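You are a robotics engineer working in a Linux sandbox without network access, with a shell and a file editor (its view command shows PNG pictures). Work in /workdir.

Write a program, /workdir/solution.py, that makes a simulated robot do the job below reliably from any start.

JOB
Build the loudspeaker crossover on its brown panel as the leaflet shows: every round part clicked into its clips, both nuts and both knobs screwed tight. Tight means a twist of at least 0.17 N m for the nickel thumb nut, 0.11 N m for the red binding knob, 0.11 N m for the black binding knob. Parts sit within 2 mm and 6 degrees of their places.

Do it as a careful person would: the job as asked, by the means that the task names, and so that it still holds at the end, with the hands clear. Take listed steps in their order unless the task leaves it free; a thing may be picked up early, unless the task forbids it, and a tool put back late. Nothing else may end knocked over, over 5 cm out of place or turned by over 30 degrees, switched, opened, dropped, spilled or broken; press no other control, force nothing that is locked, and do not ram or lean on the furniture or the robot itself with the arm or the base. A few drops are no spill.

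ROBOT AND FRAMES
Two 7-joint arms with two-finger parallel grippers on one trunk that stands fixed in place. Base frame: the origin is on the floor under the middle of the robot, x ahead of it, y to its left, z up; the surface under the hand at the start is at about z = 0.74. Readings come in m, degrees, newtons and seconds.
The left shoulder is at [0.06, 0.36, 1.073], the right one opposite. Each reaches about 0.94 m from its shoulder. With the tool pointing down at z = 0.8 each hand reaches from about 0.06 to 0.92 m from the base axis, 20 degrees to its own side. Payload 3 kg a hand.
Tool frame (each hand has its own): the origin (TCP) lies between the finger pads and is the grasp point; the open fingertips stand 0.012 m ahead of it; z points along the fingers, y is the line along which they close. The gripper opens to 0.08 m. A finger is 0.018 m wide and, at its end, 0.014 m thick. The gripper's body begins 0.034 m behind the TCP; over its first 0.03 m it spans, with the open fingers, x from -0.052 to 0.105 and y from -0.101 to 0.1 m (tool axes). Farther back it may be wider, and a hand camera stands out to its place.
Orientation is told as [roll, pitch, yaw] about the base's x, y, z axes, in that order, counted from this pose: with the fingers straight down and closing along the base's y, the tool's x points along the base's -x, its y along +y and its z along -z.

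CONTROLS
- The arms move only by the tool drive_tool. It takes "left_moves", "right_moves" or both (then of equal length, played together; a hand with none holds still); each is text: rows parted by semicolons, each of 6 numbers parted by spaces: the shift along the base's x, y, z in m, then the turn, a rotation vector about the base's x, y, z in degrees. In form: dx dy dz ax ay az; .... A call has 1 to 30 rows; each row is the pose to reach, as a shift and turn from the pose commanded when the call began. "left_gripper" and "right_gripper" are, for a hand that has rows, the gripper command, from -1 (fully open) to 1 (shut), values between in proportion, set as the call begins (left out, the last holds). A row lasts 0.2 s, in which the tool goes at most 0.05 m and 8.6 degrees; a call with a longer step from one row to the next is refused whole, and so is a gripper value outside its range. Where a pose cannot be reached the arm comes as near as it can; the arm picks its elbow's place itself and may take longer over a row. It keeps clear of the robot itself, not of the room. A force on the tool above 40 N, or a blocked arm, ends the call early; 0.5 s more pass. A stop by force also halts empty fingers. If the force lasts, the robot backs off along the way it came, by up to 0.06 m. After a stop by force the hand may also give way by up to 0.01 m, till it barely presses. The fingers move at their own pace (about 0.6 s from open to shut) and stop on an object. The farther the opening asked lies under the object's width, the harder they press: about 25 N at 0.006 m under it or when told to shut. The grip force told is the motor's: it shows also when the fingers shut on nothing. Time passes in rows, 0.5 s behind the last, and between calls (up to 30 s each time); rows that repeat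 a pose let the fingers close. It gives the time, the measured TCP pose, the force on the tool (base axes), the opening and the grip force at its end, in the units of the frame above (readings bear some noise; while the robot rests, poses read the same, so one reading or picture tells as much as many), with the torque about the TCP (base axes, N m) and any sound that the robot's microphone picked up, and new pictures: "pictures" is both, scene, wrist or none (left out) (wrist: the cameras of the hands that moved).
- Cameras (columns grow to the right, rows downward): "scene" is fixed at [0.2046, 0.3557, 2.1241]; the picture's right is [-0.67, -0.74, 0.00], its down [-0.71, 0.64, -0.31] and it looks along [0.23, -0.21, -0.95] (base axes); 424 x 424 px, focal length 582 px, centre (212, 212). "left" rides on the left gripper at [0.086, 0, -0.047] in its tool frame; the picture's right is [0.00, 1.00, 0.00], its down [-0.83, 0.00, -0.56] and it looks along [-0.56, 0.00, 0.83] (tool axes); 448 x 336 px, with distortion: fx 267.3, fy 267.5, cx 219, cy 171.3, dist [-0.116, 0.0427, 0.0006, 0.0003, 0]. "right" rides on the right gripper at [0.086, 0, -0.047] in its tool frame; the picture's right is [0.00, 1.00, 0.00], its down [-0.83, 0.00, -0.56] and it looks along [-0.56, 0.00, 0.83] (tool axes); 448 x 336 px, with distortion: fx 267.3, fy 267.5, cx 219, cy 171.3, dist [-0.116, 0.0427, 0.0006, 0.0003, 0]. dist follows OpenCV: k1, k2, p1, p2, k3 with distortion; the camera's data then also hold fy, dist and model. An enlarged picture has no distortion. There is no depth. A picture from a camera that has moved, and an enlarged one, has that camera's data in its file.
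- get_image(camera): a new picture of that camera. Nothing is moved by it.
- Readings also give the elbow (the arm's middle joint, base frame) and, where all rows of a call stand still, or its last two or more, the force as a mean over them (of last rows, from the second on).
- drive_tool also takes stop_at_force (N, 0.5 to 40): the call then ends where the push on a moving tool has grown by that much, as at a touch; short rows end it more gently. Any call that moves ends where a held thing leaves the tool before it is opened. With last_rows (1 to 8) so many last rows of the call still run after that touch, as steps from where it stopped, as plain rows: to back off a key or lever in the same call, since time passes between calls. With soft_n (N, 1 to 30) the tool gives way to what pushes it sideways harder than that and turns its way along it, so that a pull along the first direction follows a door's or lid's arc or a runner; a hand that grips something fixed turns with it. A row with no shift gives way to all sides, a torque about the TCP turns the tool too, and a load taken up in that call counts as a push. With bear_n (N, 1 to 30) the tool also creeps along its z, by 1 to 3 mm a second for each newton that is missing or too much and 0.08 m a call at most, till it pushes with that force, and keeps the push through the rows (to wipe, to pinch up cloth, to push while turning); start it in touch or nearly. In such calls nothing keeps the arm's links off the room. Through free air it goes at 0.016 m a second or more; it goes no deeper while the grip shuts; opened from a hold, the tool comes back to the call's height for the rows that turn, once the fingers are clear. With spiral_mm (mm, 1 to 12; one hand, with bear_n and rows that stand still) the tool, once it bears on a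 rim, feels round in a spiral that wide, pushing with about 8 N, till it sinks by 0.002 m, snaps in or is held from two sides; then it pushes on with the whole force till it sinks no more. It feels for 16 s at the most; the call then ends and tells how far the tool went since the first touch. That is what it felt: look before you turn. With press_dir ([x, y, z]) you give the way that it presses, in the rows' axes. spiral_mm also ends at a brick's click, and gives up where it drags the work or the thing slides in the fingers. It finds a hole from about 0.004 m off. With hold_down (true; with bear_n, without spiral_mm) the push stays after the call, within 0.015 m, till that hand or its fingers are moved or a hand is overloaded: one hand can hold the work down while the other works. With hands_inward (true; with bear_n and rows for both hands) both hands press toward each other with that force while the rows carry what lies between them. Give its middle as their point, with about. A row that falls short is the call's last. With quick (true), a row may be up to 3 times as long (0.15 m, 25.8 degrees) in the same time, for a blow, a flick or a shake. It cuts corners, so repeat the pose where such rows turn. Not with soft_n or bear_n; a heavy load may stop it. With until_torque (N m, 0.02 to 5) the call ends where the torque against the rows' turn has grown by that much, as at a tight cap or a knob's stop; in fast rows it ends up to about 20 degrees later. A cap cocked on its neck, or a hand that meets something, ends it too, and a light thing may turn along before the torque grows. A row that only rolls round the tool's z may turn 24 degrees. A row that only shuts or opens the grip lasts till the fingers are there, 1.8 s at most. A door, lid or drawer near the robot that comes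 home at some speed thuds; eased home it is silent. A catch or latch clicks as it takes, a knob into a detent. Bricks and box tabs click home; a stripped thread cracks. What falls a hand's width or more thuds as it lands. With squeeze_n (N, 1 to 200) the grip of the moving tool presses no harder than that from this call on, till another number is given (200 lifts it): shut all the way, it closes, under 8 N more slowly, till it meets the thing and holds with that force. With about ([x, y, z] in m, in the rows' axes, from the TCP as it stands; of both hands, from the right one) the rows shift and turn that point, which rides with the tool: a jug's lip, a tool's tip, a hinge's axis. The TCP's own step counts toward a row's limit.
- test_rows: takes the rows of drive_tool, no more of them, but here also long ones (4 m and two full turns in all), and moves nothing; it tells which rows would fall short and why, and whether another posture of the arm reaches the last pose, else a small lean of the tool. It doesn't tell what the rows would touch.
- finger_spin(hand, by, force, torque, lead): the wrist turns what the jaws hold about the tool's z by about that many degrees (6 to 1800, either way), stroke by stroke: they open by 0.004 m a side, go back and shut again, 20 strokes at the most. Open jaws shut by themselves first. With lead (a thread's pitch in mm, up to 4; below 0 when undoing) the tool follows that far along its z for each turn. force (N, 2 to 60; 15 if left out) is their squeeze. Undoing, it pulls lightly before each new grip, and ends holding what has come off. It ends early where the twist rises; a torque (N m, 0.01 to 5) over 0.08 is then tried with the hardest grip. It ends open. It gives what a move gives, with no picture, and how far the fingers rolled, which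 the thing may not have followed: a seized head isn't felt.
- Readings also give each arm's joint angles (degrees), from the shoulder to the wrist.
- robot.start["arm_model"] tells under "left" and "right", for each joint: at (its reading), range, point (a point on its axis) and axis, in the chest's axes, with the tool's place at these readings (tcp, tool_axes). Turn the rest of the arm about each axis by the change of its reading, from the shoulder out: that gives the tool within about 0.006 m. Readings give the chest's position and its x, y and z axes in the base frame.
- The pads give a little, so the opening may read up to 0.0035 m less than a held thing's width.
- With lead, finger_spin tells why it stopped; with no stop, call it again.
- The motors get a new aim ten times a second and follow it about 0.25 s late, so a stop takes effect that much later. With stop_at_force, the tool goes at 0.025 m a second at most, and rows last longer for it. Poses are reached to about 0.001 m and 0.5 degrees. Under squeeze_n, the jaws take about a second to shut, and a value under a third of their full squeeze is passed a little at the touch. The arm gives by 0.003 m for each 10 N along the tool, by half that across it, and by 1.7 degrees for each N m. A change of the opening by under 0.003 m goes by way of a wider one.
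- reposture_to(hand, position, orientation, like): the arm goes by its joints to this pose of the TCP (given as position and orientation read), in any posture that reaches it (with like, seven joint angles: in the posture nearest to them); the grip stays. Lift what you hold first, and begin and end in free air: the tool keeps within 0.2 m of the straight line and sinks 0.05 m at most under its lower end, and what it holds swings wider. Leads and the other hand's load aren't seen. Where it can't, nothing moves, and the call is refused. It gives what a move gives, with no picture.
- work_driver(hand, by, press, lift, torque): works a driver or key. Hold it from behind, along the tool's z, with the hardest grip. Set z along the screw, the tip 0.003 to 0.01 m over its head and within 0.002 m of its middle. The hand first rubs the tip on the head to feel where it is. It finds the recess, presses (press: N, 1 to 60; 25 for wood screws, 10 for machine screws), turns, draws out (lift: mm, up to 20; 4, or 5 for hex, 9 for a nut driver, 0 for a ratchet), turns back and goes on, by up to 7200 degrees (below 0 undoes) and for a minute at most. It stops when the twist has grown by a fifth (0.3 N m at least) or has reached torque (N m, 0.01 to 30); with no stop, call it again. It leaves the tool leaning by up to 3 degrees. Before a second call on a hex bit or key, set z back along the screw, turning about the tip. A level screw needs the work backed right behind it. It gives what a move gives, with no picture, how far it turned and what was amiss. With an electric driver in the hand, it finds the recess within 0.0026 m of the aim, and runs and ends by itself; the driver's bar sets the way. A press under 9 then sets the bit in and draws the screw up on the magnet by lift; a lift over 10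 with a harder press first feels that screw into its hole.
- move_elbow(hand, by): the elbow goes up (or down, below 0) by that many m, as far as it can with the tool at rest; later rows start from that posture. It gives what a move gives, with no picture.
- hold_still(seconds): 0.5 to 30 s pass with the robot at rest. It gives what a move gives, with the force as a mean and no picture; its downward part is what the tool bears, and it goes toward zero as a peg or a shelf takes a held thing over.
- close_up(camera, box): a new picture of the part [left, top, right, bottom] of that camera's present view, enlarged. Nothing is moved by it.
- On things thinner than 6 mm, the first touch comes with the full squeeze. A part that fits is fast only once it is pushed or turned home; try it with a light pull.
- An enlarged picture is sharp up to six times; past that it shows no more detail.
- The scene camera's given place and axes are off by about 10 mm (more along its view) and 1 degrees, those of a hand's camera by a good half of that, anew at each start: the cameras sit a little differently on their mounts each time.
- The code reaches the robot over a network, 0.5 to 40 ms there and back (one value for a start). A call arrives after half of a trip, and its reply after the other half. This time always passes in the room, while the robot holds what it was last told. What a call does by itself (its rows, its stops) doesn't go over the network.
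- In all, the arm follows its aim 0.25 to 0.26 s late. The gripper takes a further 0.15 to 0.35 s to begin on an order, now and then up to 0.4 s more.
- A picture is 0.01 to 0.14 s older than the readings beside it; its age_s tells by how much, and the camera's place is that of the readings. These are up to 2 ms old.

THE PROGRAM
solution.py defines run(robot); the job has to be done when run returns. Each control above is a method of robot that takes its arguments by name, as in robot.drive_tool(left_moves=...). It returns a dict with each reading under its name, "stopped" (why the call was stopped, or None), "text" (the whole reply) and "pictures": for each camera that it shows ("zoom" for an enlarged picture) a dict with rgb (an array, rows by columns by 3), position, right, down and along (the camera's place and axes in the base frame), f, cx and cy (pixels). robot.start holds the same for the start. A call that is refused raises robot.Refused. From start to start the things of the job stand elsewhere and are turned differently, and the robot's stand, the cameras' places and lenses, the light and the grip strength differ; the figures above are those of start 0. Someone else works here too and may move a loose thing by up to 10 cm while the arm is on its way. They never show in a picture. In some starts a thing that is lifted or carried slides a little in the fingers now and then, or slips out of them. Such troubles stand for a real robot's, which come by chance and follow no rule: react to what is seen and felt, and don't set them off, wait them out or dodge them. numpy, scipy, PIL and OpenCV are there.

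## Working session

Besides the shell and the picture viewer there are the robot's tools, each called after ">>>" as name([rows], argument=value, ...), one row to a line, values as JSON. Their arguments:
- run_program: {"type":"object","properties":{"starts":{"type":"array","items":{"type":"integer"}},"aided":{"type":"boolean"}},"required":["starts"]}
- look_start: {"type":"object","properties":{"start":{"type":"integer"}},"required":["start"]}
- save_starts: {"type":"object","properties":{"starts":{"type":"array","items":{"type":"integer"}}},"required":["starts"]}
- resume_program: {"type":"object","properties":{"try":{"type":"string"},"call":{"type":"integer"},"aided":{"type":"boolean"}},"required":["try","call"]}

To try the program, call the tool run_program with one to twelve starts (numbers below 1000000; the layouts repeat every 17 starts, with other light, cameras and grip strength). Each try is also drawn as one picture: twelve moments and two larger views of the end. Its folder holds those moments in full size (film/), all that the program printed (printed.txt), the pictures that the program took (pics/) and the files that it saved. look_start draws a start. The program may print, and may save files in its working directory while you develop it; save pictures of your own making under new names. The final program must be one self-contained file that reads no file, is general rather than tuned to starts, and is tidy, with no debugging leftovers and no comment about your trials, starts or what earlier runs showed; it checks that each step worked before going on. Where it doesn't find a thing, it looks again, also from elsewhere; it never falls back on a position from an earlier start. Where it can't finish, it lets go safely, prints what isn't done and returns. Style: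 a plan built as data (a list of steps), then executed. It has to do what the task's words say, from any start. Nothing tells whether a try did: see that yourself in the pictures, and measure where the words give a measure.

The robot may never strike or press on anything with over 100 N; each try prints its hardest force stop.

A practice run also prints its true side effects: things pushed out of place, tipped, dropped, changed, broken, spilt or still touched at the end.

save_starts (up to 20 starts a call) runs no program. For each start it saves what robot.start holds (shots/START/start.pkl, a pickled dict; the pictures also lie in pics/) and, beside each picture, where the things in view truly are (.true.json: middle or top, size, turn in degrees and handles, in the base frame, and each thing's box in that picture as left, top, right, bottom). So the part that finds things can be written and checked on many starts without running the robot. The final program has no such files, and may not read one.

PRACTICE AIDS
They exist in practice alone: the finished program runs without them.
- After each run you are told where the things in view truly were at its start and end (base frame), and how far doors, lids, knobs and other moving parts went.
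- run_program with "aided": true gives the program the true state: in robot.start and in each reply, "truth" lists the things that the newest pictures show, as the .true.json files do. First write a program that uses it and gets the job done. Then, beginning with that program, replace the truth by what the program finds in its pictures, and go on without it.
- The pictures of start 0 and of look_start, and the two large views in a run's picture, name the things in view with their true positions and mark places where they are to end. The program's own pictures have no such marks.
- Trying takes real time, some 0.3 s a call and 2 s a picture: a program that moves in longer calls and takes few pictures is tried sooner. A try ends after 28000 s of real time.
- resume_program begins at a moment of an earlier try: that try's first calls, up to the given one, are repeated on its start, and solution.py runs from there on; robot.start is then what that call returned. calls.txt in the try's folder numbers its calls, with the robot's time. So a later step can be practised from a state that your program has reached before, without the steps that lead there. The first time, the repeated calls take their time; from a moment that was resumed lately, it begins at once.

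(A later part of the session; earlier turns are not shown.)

```bash
cd /workdir; ls runs | tail -20; cat dev/build.sh
```

```text
027_start72
027_start84
027_start97
028_start13
028_start52
028_start67
028_start80
029_start102
029_start103
029_start104
029_start105
029_start106
029_start107
029_start108
029_start109
029_start110
030_start103
031_start103
032_start103
032_start110
#!/bin/bash
# dev/build.sh [final] : builds solution.py; the dev build keeps the #DEV lines and adds dev/spy.py
cd /workdir
if [ "$1" = final ]; then cat src/[a-y]_*.py | grep -v '#DEV$' > solution.py; else cat src/[a-y]_*.py dev/spy.py "$@" > solution.py; fi
python3 -m py_compile solution.py && wc -l solution.py
```

```bash
cd /workdir; for d in runs/032_*; do echo == $d; grep -n -E "PROVOKED|press home|came off\?|heard:" $d/log.txt | cut -c1-220 | head -70; done
```

```text
== runs/032_start103
15:251/179    drive_tool ['heard: snap'] snap
17:266/197 PROVOKED white speaker fuse ['snap'] -4.8 3.1
29:321/247    drive_tool ['heard: snap'] snap
31:330/257 PROVOKED green power resistor ['snap'] -4.9 3.0
43:381/305    drive_tool ['heard: snap'] snap
45:393/319 PROVOKED blue film capacitor ['snap'] -5.3 2.2
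79:544/484    drive_tool ['heard: snap'] snap
81:554/496 PROVOKED iron-cored coil ['snap'] -4.7 2.2
93:611/551    drive_tool ['heard: snap'] snap
95:623/565 PROVOKED yellow film capacitor ['snap'] -6.1 2.6
112:707/643 press home yellow film capacitor 0.6 [ 0.4 -0.4 -0.8] [-2.29  1.13 14.22] ['pop']
113:717/658 press home iron-cored coil 0.6 [-0.3 -0.1 -0.5] [-2.59  2.37 15.18] ['pop']
114:728/672 press home blue film capacitor 0.6 [ 0.5 -0.8 -0.9] [-2.18  0.66 14.01] ['pop']
115:740/687 press home green power resistor 0.6 [ 0.1  0.2 -0.9] [-0.14  0.12 14.2 ] ['pop']
116:751/702 press home white speaker fuse 0.6 [ 0.2 -0.3 -0.9] [-2.46  1.01 15.52] ['pop']
117:767/722 press home yellow film capacitor 0.6 [-0.2  0.5 -0.9] [-2.55  2.05 30.07] ['pop']
118:779/739 press home iron-cored coil 0.6 [-0.2 -0.6 -0.5] [-4.05  2.3  27.8 ] ['pop']
119:794/758 press home blue film capacitor 0.6 [ 0.   0.7 -1.3] [-0.67  0.06 29.9 ] ['pop']
120:810/779 press home green power resistor 0.6 [ 0.5  0.6 -1.2] [-1.89  0.57 30.01] ['pop']
121:823/797 press home white speaker fuse 0.6 [ 0.4 -0.1 -1. ] [-2.26  2.43 28.25] ['pop']
123:830/804 came off? 0.8026972 [ 0.1341 -0.5513 -0.3572]
125:836/809 came off? 0.74588287 [-0.266  -0.3472  0.1169]
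127:843/817 came off? 0.7414261 [-0.105  -0.2881 -0.5904]
129:850/823 came off? 0.75947595 [-0.3298  0.2682  0.0023]
131:856/830 came off? 0.7274736 [-0.1707  0.557   0.1619]
133:863/836 came off? 0.6684848 [ 0.3792  0.0055 -0.0338]
== runs/032_start110
15:257/186    drive_tool ['heard: snap'] snap
17:272/203 PROVOKED white speaker fuse ['snap'] -5.0 2.5
30:330/257    drive_tool ['heard: snap'] snap
32:342/271 PROVOKED green power resistor ['snap'] -4.8 2.9
44:392/318    drive_tool ['heard: snap'] snap
46:402/330 PROVOKED blue film capacitor ['snap'] -4.8 2.2
59:465/387    drive_tool ['heard: snap'] snap
61:476/400 PROVOKED iron-cored coil ['snap'] -5.8 2.4
62:477/401    drive_tool ['heard: pop'] pop
66:496/418    drive_tool ['heard: snap'] snap
67:499/422 press home iron-cored coil 0.6 [ 0.6 -0.1 -0.5] [-4.7   1.13 14.77] ['snap', 'pop', 'snap']
76:542/463    drive_tool ['heard: snap'] snap
78:556/479 PROVOKED yellow film capacitor ['snap'] -6.2 2.8
95:643/559 press home yellow film capacitor 0.6 [ 0.6 -0.3 -1. ] [-4.91  1.97 14.26] ['pop']
96:654/575 press home iron-cored coil 0.6 [-0.5  0.5 -0.4] [-4.04  0.98 16.47] ['pop']
97:665/589 press home blue film capacitor 0.6 [ 0.6 -0.6 -1. ] [-2.2   2.47 15.52] ['pop']
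98:679/607 press home green power resistor 0.6 [ 0.9 -0.1 -0.9] [-1.22  2.3  17.77] ['pop']
99:690/622 press home white speaker fuse 0.6 [ 0.1  0.1 -0.8] [-3.9   3.09 17.06] ['pop']
100:706/642 press home yellow film capacitor 0.6 [-0.3 -0.2 -1.1] [-1.54  0.92 30.18] ['pop']
101:718/659 press home iron-cored coil 0.6 [-0.2 -1.2 -0.8] [-3.49  0.86 28.78] ['pop']
102:732/677 press home blue film capacitor 0.6 [-0.5 -0.4 -1.1] [-3.1  -1.44 29.5 ] ['pop']
103:747/696 press home green power resistor 0.6 [ 0.9  0.1 -1.2] [-3.08  4.28 29.26] ['pop']
104:761/715 press home white speaker fuse 0.6 [-0.2 -0.5 -1.1] [-2.89  3.13 28.6 ] ['pop']
106:768/722 came off? 0.8147268 [ 0.2607 -0.264   0.1246]
108:774/728 came off? 0.7479507 [ 0.1656 -0.2433  0.4973]
110:781/735 came off? 0.776844 [0.3089 0.0993 0.5324]
112:788/742 came off? 0.7981554 [0.357  0.1002 0.3608]
114:794/748 came off? 0.73964345 [ 0.1203 -0.3363 -0.1946]
116:801/754 came off? 0.72869015 [-0.2406  0.0238  0.054 ]
```

```bash
cd /workdir; dev/build.sh; wc -l src/*.py; cat src/a_head.py; cat src/c_plan.py
```

```text
2186 solution.py
   321 src/a_head.py
   291 src/b_arm.py
   305 src/c_parts.py
    57 src/c_plan.py
   334 src/d_table.py
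   188 src/e_room.py
   615 src/f_bench.py
  2111 total
"""Builds the loudspeaker crossover on its panel.

The hand cameras are calibrated on the panel's print and then map the table. PLAN lists the parts in the leaflet's
order. Each is looked at closely, taken, lined up by the print, fitted by feel and inspected in its place; a step that
goes wrong is tried again.
"""
import copy
import itertools
import math
from collections import Counter
from dataclasses import dataclass, replace

import cv2
import numpy as np
from scipy.linalg import block_diag
from scipy.ndimage import distance_transform_edt, gaussian_filter, grey_closing, map_coordinates
from scipy.spatial.transform import Rotation

MM = 0.001
AHEAD, LEFT, UP = np.eye(3)
TOOL_DOWN = np.diag([-1.0, 1.0, -1.0])

# The workplace. What is seen on the table but not recognised is taken to stand UNKNOWN_HEIGHT high.
TABLE_Z, TRAY_Z, PANEL_Z = 0.74, 0.752, 0.754
UNKNOWN_HEIGHT = 0.036
LEAFLET_SLOPE, LEAFLET_HEIGHT = 1.4, 0.27

# The panel and its print, in mm from its middle: rings (ahead, left, radius), bars (ahead, left, width, length, RGB).
PANEL_SIZE, TRAY_SIZE = (170, 260, 14), (240, 170)
PANEL_COLOUR = np.array([-0.55, 0.26, -0.14])
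RINGS = [(46, 88, 29.45), (50, 8, 22.45), (56, -60, 12.9), (56, -106, 12.9)]
BARS = [(-15, 86, 13, 38, (200, 170, 30)), (-62, 86, 12, 40, (190, 115, 65)), (-10, 0, 10, 32, (170, 45, 50)),
        (-58, 0, 8, 28, (45, 80, 180)), (10, -86, 7, 34, (50, 110, 65)), (-27, -86, 7, 34, (50, 110, 65)),
        (-64, -86, 7, 28, (200, 200, 195))]

# The arms: their give (m for each N), the wrist's build and reach, and poses of the left one, mirrored for the right.
GIVE = np.array([0.15, 0.15, 0.3]) * MM
WRIST_RISE, WRIST_OFFSET, WRIST_REACH = 0.207, 0.088, 0.715
PARKED, READY = (0.33, 0.5, 1.02), (0.55, 0.2, 0.96)
PLAIN_POSTURE = [15, 10, 0, 130, 0, 40, 15]

# Where the cameras look from: (mm aside, distance, lean) to calibrate, (ahead, outward, yaw) to survey and to search.
CALIBRATION_VIEWS = [(0, 0.25, (0, 0, 0)), (75, 0.19, (0, 0, 0)), (0, 0.23, (14, -12, 0)), (0, 0.23, (0, 0, 70)),
                     (0, 0.23, (0, 0, -70)), (0, 0.23, (-14, -12, 0)), (-75, 0.19, (0, 0, 0))]
SURVEY_VIEWS = [(-0.19, 0.10, 0), (-0.19, 0.32, 0), (0.06, 0.32, 0), (0.13, 0.29, 0), (0.06, 0.10, 0),
                (0.185, 0.10, 180), (0.185, 0.32, 180), (-0.05, 0.32, 180), (-0.05, 0.10, 180)]
SEARCH_VIEWS = [(-0.13, 0.07, 0), (-0.13, -0.07, 0), (0.12, 0.0, 180)]
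SURVEY_Z = 0.96
IN_HAND_BOX = (110, 170, 330, 335)

# Grades of a match with the pictures, forces in N, the threads in m, and the cost of a pose that must not be taken.
FAINT, LEAST, LIKELY, SURE = 0.35, 0.5, 0.62, 0.68
SQUEEZE, HARD_SQUEEZE, POST_FORCE, CLIP_FORCES = 30, 35, 6, (14, 28)
PITCH, THREAD = 0.001, 0.0067
BARRED = 1000.0
ATTEMPTS = 20


class Trouble(Exception):
    """A step did not work."""


# A fit can also fail outright, on pictures that show nothing of use.
MISHAPS = (Trouble, ArithmeticError, LookupError, ValueError, cv2.error)


# ---------------------------------------------------------------- geometry and pictures

def unit(v):
    v = np.asarray(v, float)
    return v / max(np.linalg.norm(v), 1e-12)


def turn(axis, degrees):
    return Rotation.from_rotvec(unit(axis) * degrees, degrees=True).as_matrix()


def attitude(roll=0.0, pitch=0.0, yaw=0.0):
    return Rotation.from_euler('xyz', [roll, pitch, yaw], degrees=True).as_matrix() @ TOOL_DOWN


def leaning(pose):
    """The tool's axes in a pose [place, lean, yaw]: a yaw about the vertical, then a lean (a level rotation vector)."""
    return Rotation.from_rotvec(pose[3:6], degrees=True).as_matrix() @ attitude(yaw=pose[6])


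def lean_and_yaw(axes):
    along = axes[..., 2]
    angle = np.arccos(np.clip(-along[..., 2:], -1, 1))
    lean = np.cross(-UP, along) / np.sinc(angle / np.pi)
    level = Rotation.from_rotvec(-lean).as_matrix() @ axes
    return np.degrees(lean), np.degrees(np.arctan2(-level[..., 0, 1], level[..., 1, 1]))


def turn_between(axes, other):
    return Rotation.from_matrix(other @ axes.T).as_rotvec(degrees=True)


def wrap(degrees):
    return (degrees + 180) % 360 - 180


def angle_between(a, b):
    return math.degrees(math.acos(np.clip(unit(a) @ unit(b), -1, 1)))


def robust_fit(misses, state, prior, slack, spread, rounds=8):
    """Least squares that heeds little the misses far over spread, and stays within about slack of the prior."""
    for _ in range(rounds):
        now = misses(state)
        slopes = np.stack([(misses(state + 0.01 * nudge) - now) * 100 for nudge in np.diag(slack)], -1)
        weight = 1 / (spread ** 2 + now ** 2)
        step = np.linalg.solve(slopes.T @ (slopes * weight[:, None]) + np.eye(len(state)),
                               -slopes.T @ (weight * now) - (state - prior) / slack)
        state = state + step * slack
        if np.abs(step).max() < 1e-3:
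            break
    return state


class View:
    """A picture with its camera; mount is the shift and turn of the camera from its told place."""

    def __init__(self, picture, mount=np.zeros(6)):
        self.rgb = picture['rgb']
        u, _, vt = np.linalg.svd(np.c_[picture['right'], picture['down'], picture['along']])
        self.told_axes, self.told_place = u @ vt, np.array(picture['position'], float)
        self.focal = np.array([picture['f'], picture.get('fy', picture['f'])])
        self.centre = np.array([picture['cx'], picture['cy']]) - 0.5
        self.dist = np.array(picture.get('dist', np.zeros(5)), float)
        self.size = np.array(self.rgb.shape[1::-1])
        self.remount(mount)

    def remount(self, mount):
        self.axes = self.told_axes @ Rotation.from_rotvec(mount[3:]).as_matrix()
        self.place = self.told_place + self.told_axes @ mount[:3]
        return self

    def pixel(self, points):
        q = (np.asarray(points) - self.place) @ self.axes
        depth = np.maximum(q[..., 2], 1e-4)
        x, y = q[..., 0] / depth, q[..., 1] / depth
        if self.dist.any():
            k1, k2, p1, p2, k3 = self.dist
            r2 = np.minimum(x * x + y * y, 2.0)
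            gain = 1 + r2 * (k1 + r2 * (k2 + r2 * k3))
            x, y = (x * gain + 2 * p1 * x * y + p2 * (r2 + 2 * x * x),
                    y * gain + p1 * (r2 + 2 * y * y) + 2 * p2 * x * y)
        return np.stack([x, y], -1) * self.focal + self.centre

    def sight(self, pixels):
        """Lines of sight in the camera's own axes."""
        flat = (np.asarray(pixels, float).reshape(-1, 2) - self.centre) / self.focal
        if self.dist.any() and len(flat):
            flat = cv2.undistortPointsIter(flat[:, None], np.eye(3), self.dist, None, None, (3, 30, 1e-10))[:, 0]
        return np.c_[flat, np.ones(len(flat))]

    def on_plane(self, sight, z):
        rays = sight @ self.axes.T
        return self.place + rays * ((z - self.place[2]) / rays[:, 2])[:, None]

    def shows(self, pixels, margin=2):
        return ((pixels >= margin) & (pixels <= self.size - 1 - margin)).all(-1)

    def top_view(self, corner, shape, step, z):
        """The plane at height z as a map: rows run along x and columns along y from the corner."""
        x, y = np.meshgrid(corner[0] + step * np.arange(shape[0]), corner[1] + step * np.arange(shape[1]),
                           indexing='ij')
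        pixels = self.pixel(np.stack([x, y, np.full_like(x, z)], -1)).astype(np.float32)
        image = cv2.remap(self.rgb, pixels[..., 0], pixels[..., 1], cv2.INTER_LINEAR)
        return image, self.shows(pixels)


def log_colour(rgb):
    """Brightness and two colour differences, on which a colour cast acts as a plain offset."""
    r, g, b = np.moveaxis(np.log(np.asarray(rgb, np.float32) + 8), -1, 0)
    return np.stack([(r + g + b) / 3, r - g, b - g], -1)


# ---------------------------------------------------------------- the panel

def panel_to_base(panel, points):
    """Points [ahead, left, up] in mm from the middle of the panel's face; panel is [x, y, z, yaw]."""
    return panel[:3] + (np.asarray(points, float) * MM) @ turn(UP, math.degrees(panel[3])).T


def base_to_panel(panel, points):
    return (np.asarray(points) - panel[:3]) @ turn(UP, math.degrees(panel[3])) / MM


def printed_lines():
    """Points on the white outlines of the panel's print, and their normals."""
    points, normals = [], []
    for a, b, radius in RINGS:
        for t in np.linspace(0, 2 * np.pi, int(2 * radius), endpoint=False):
            points.append([a + radius * math.cos(t), b + radius * math.sin(t), 0])
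            normals.append([math.cos(t), math.sin(t), 0])
    for a, b, width, length, _ in BARS[:-1]:
        for side in (-1, 1):
            for t in np.linspace(2 - length / 2, length / 2 - 2, 10):
                points.append([a + side * (width / 2 - 0.13), b + t, 0])
                normals.append([side, 0, 0])
            for t in np.linspace(1.5 - width / 2, width / 2 - 1.5, 4):
                points.append([a + t, b + side * (length / 2 - 0.1), 0])
                normals.append([0, side, 0])
    return np.array(points), np.array(normals, float)


LINE_POINTS, LINE_NORMALS = printed_lines()


def panel_sketch():
    """The panel from above at 1 mm a pixel, with some of the table round it."""
    sketch = np.full((321, 321, 3), (80, 115, 145), np.uint8)

    def box(a, b, width, length, colour):
        cv2.rectangle(sketch, (round(160 + b - length / 2), round(160 + a - width / 2)),
                      (round(160 + b + length / 2), round(160 + a + width / 2)), colour, -1)

    box(0, 0, *PANEL_SIZE[:2], (92, 64, 55))
    for a, b, width, length, colour in BARS:
        box(a, b, width, length, colour)
        for side in (-1, 1):
            box(a, b + side * (length / 2 + 6), 2.2 * width, 8, (125, 128, 138))
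    for (a, b, radius), colour in zip(RINGS[2:], [(170, 45, 50), (42, 45, 52)]):
        cv2.circle(sketch, (160 + b, 160 + a), round(radius), colour, -1)
    return sketch


def spot_panel(view):
    """Rough place of the panel in one picture: (match, [x, y, z, yaw], apparent scale)."""
    z = TABLE_Z + PANEL_SIZE[2] * MM
    sketch = cv2.GaussianBlur(panel_sketch(), (0, 0), 1)

    def best_match(corner, shape, step, yaws, scales):
        image, seen = view.top_view(corner, shape, step, z)
        image[~seen] = (80, 115, 145)
        image = cv2.GaussianBlur(log_colour(image) * np.float32([0.4, 1, 1]), (0, 0), 1)
        best = (-1.0,)
        for yaw in yaws:
            c, s = abs(math.cos(math.radians(yaw))), abs(math.sin(math.radians(yaw)))
            half = np.ceil(np.array([135 * c + 90 * s, 90 * c + 135 * s]) * MM / step).astype(int)
            for scale in scales:
                warp = cv2.getRotationMatrix2D((160, 160), yaw, scale * MM / step)
                warp[:, 2] += half - 160
                model = cv2.warpAffine(sketch, warp, tuple(2 * half + 1), borderMode=cv2.BORDER_REPLICATE)
                model = cv2.GaussianBlur(log_colour(model) * np.float32([0.4, 1, 1]), (0, 0), 1)
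                _, score, _, at = cv2.minMaxLoc(cv2.matchTemplate(image, model, cv2.TM_CCOEFF_NORMED))
                if score > best[0]:
                    best = (score, np.add(corner, (at + half)[::-1] * step), yaw, scale)
        return best

    _, middle, yaw, _ = best_match((0.15, -0.7), (220, 350), 4 * MM, np.arange(-180, 180, 5.0), [1.0])
    score, middle, yaw, scale = best_match(middle - 0.19, (254, 254), 1.5 * MM, yaw + np.arange(-4, 4.1, 1),
                                           np.arange(0.88, 1.13, 0.02))
    return score, np.r_[middle, z, math.radians(yaw)], scale


def find_lines(view, panel, reach):
    """Which points of the printed outlines the view shows within reach (mm), and their lines of sight."""
    light = gaussian_filter(view.rgb.min(2).astype(np.float32), 0.7)
    offsets = np.arange(-reach - 1, reach + 1, 0.1)
    pixels = view.pixel(panel_to_base(panel, LINE_POINTS[:, None] + offsets[:, None] * LINE_NORMALS[:, None]))
    profile = map_coordinates(light, [pixels[..., 1], pixels[..., 0]], order=3)
    inner = profile[:, 8:-8]
    ridge = np.minimum(inner - profile[:, :-16], inner - profile[:, 16:])
    rows, peak = np.arange(len(ridge)), ridge.argmax(1)
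    good = view.shows(pixels).all(1) & (ridge[rows, peak] > 10) & (peak > 1) & (peak < ridge.shape[1] - 2)
    crest = 2 * inner - profile[:, 5:-11] - profile[:, 11:-5]
    near = np.abs(np.arange(ridge.shape[1]) - peak[:, None]) <= 3
    peak = np.where(near, crest, -1e9).argmax(1).clip(1, ridge.shape[1] - 2)
    a, b, c = (crest[rows, peak + k] for k in (-1, 0, 1))
    offset = offsets[peak + 8] + 0.1 * np.clip(0.5 * (a - c) / (a - 2 * b + c - 1e-9), -1, 1)
    found = view.pixel(panel_to_base(panel, LINE_POINTS + offset[:, None] * LINE_NORMALS))
    return np.flatnonzero(good), view.sight(found[good])


def line_misses(view, panel, lines):
    which, sight = lines
    points = base_to_panel(panel, view.on_plane(sight, panel[2]))
    return ((points - LINE_POINTS[which]) * LINE_NORMALS[which]).sum(1)


def line_shift(views, panel, reach):
    """The shift of the panel, up to reach (mm), that best lays its outlines on those in the views."""
    step, half = 0.5 * MM, 200 + 2 * reach
    ridges = np.zeros((2 * half + 1, 2 * (half + 100) + 1), np.float32)
    corner = panel[:2] - np.array([half, half + 100]) * step
    if abs(math.sin(panel[3])) > 0.1:
        ridges = np.zeros((2 * half + 241,) * 2, np.float32)
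        corner = panel[:2] - (half + 120) * step
    for view in views:
        image, seen = view.top_view(corner, ridges.shape, step, panel[2])
        thin = cv2.morphologyEx(image.min(2), cv2.MORPH_TOPHAT, np.ones((4, 4), np.uint8))
        ridges = np.maximum(ridges, np.minimum(thin, 30) * seen)
    ridges = cv2.GaussianBlur(ridges, (0, 0), 1.5) - cv2.GaussianBlur(ridges, (0, 0), 6)
    at = np.rint((panel_to_base(panel, LINE_POINTS)[:, :2] - corner) / step).astype(int)
    score = sum(ridges[a - 2 * reach:a + 2 * reach + 1, b - 2 * reach:b + 2 * reach + 1] for a, b in at)
    return np.r_[(np.array(np.unravel_index(score.argmax(), score.shape)) - 2 * reach) * step, 0, 0]


def fit_lines(views, lines, prior, slack, state, spread):
    """Fits [panel, mount] to outlines that were found; returns it with the misses in mm."""
    def misses(x):
        return np.concatenate([line_misses(view.remount(x[4:]), x[:4], found) for view, found in zip(views, lines)])

    state = robust_fit(misses, state, prior, slack, spread)
    return state, np.abs(misses(state))


def lock_on_panel(views, panel, mount, reach):
    """Finds the print in views from one place; returns the outlines found in each."""
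    prior = np.r_[panel + line_shift(views, panel, reach), mount]
    slack = np.r_[0.01, 0.01, 0.005, 0.02, 1e-7 * np.ones(3), 0.01, 0.01, 1e-7]
    state = prior
    for width in (3, 1.5, 1):
        lines = [find_lines(view.remount(state[4:]), state[:4], width) for view in views]
        state, _ = fit_lines(views, lines, prior, slack, state, 0.2 * width)
    for view in views:
        view.remount(mount)
    return lines


# ---------------------------------------------------------------- the plan

@dataclass(frozen=True)
class Step:
    """One part to fit: spot is [ahead, left] from the panel's middle and base the height of the part's underside over
    the panel, in mm; twist (N m) is what makes a screwed part tight."""
    action: str
    kind: Kind
    spot: tuple
    base: float
    twist: float = 0.0

    def seated(self, panel):
        """The part in its place."""
        half = self.kind.radius if self.kind.rod else self.kind.length / 2
        axis = turn(UP, math.degrees(panel[3])) @ LEFT if self.kind.rod else UP
        return Part(self.kind, panel_to_base(panel, [*self.spot, self.base + half / MM]), axis)

    def entry(self):
        """How far over its place the part first meets its clips or its post."""
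        return 1.6 * self.kind.radius if self.kind.rod else (POST_HEIGHTS[self.spot] - self.base) * MM


LARGE_POST, SMALL_POST, RED_POST, BLACK_POST = (ring[:2] for ring in RINGS)
POST_HEIGHTS = {LARGE_POST: 41, SMALL_POST: 35, RED_POST: 21, BLACK_POST: 21}

# For each action: how askew a part may be held (degrees), how high (mm) and aslant it may look in its place, and
# what is then true of it.
SQUARE = {'clip': 10, 'slip': 10, 'screw': 3.5}
SITS = {'clip': (2.4, 5), 'slip': (2.4, 8), 'screw': (1.5, 6)}
OUTCOME = {'clip': 'in its clips', 'slip': 'down on its post', 'screw': 'screwed tight'}

# The cradles on the tray, which the fingers must keep off: the part that each is made for, and its spot in mm.
CRADLES = [(IRON_COIL, (90, 42)), (RED_CAPACITOR, (30, 42)), (BLUE_CAPACITOR, (30, -42)), (RESISTOR, (-30, 42)),
           (YELLOW_CAPACITOR, (-30, -42)), (RESISTOR, (-90, 42)), (FUSE, (-90, -42))]

PLAN = [
    Step('clip', FUSE, (-64, -86), 5),
    Step('clip', RESISTOR, (-27, -86), 5),
    Step('clip', RESISTOR, (10, -86), 5),
    Step('clip', BLUE_CAPACITOR, (-58, 0), 5),
    Step('clip', RED_CAPACITOR, (-10, 0), 5),
    Step('clip', IRON_COIL, (-62, 86), 5),
    Step('clip', YELLOW_CAPACITOR, (-15, 86), 5),
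    Step('slip', BLACK_COLLAR, BLACK_POST, 0),
    Step('slip', RED_COLLAR, RED_POST, 0),
    Step('screw', BLACK_KNOB, BLACK_POST, 8, twist=0.11),
    Step('screw', RED_KNOB, RED_POST, 8, twist=0.11),
    Step('slip', LARGE_COIL, LARGE_POST, 0),
    Step('slip', SMALL_COIL, SMALL_POST, 0),
    Step('slip', DISC, LARGE_POST, 26),
    Step('slip', DISC, SMALL_POST, 20),
    Step('screw', NUT, LARGE_POST, 31, twist=0.17),
    Step('screw', NUT, SMALL_POST, 25, twist=0.17),
]
```

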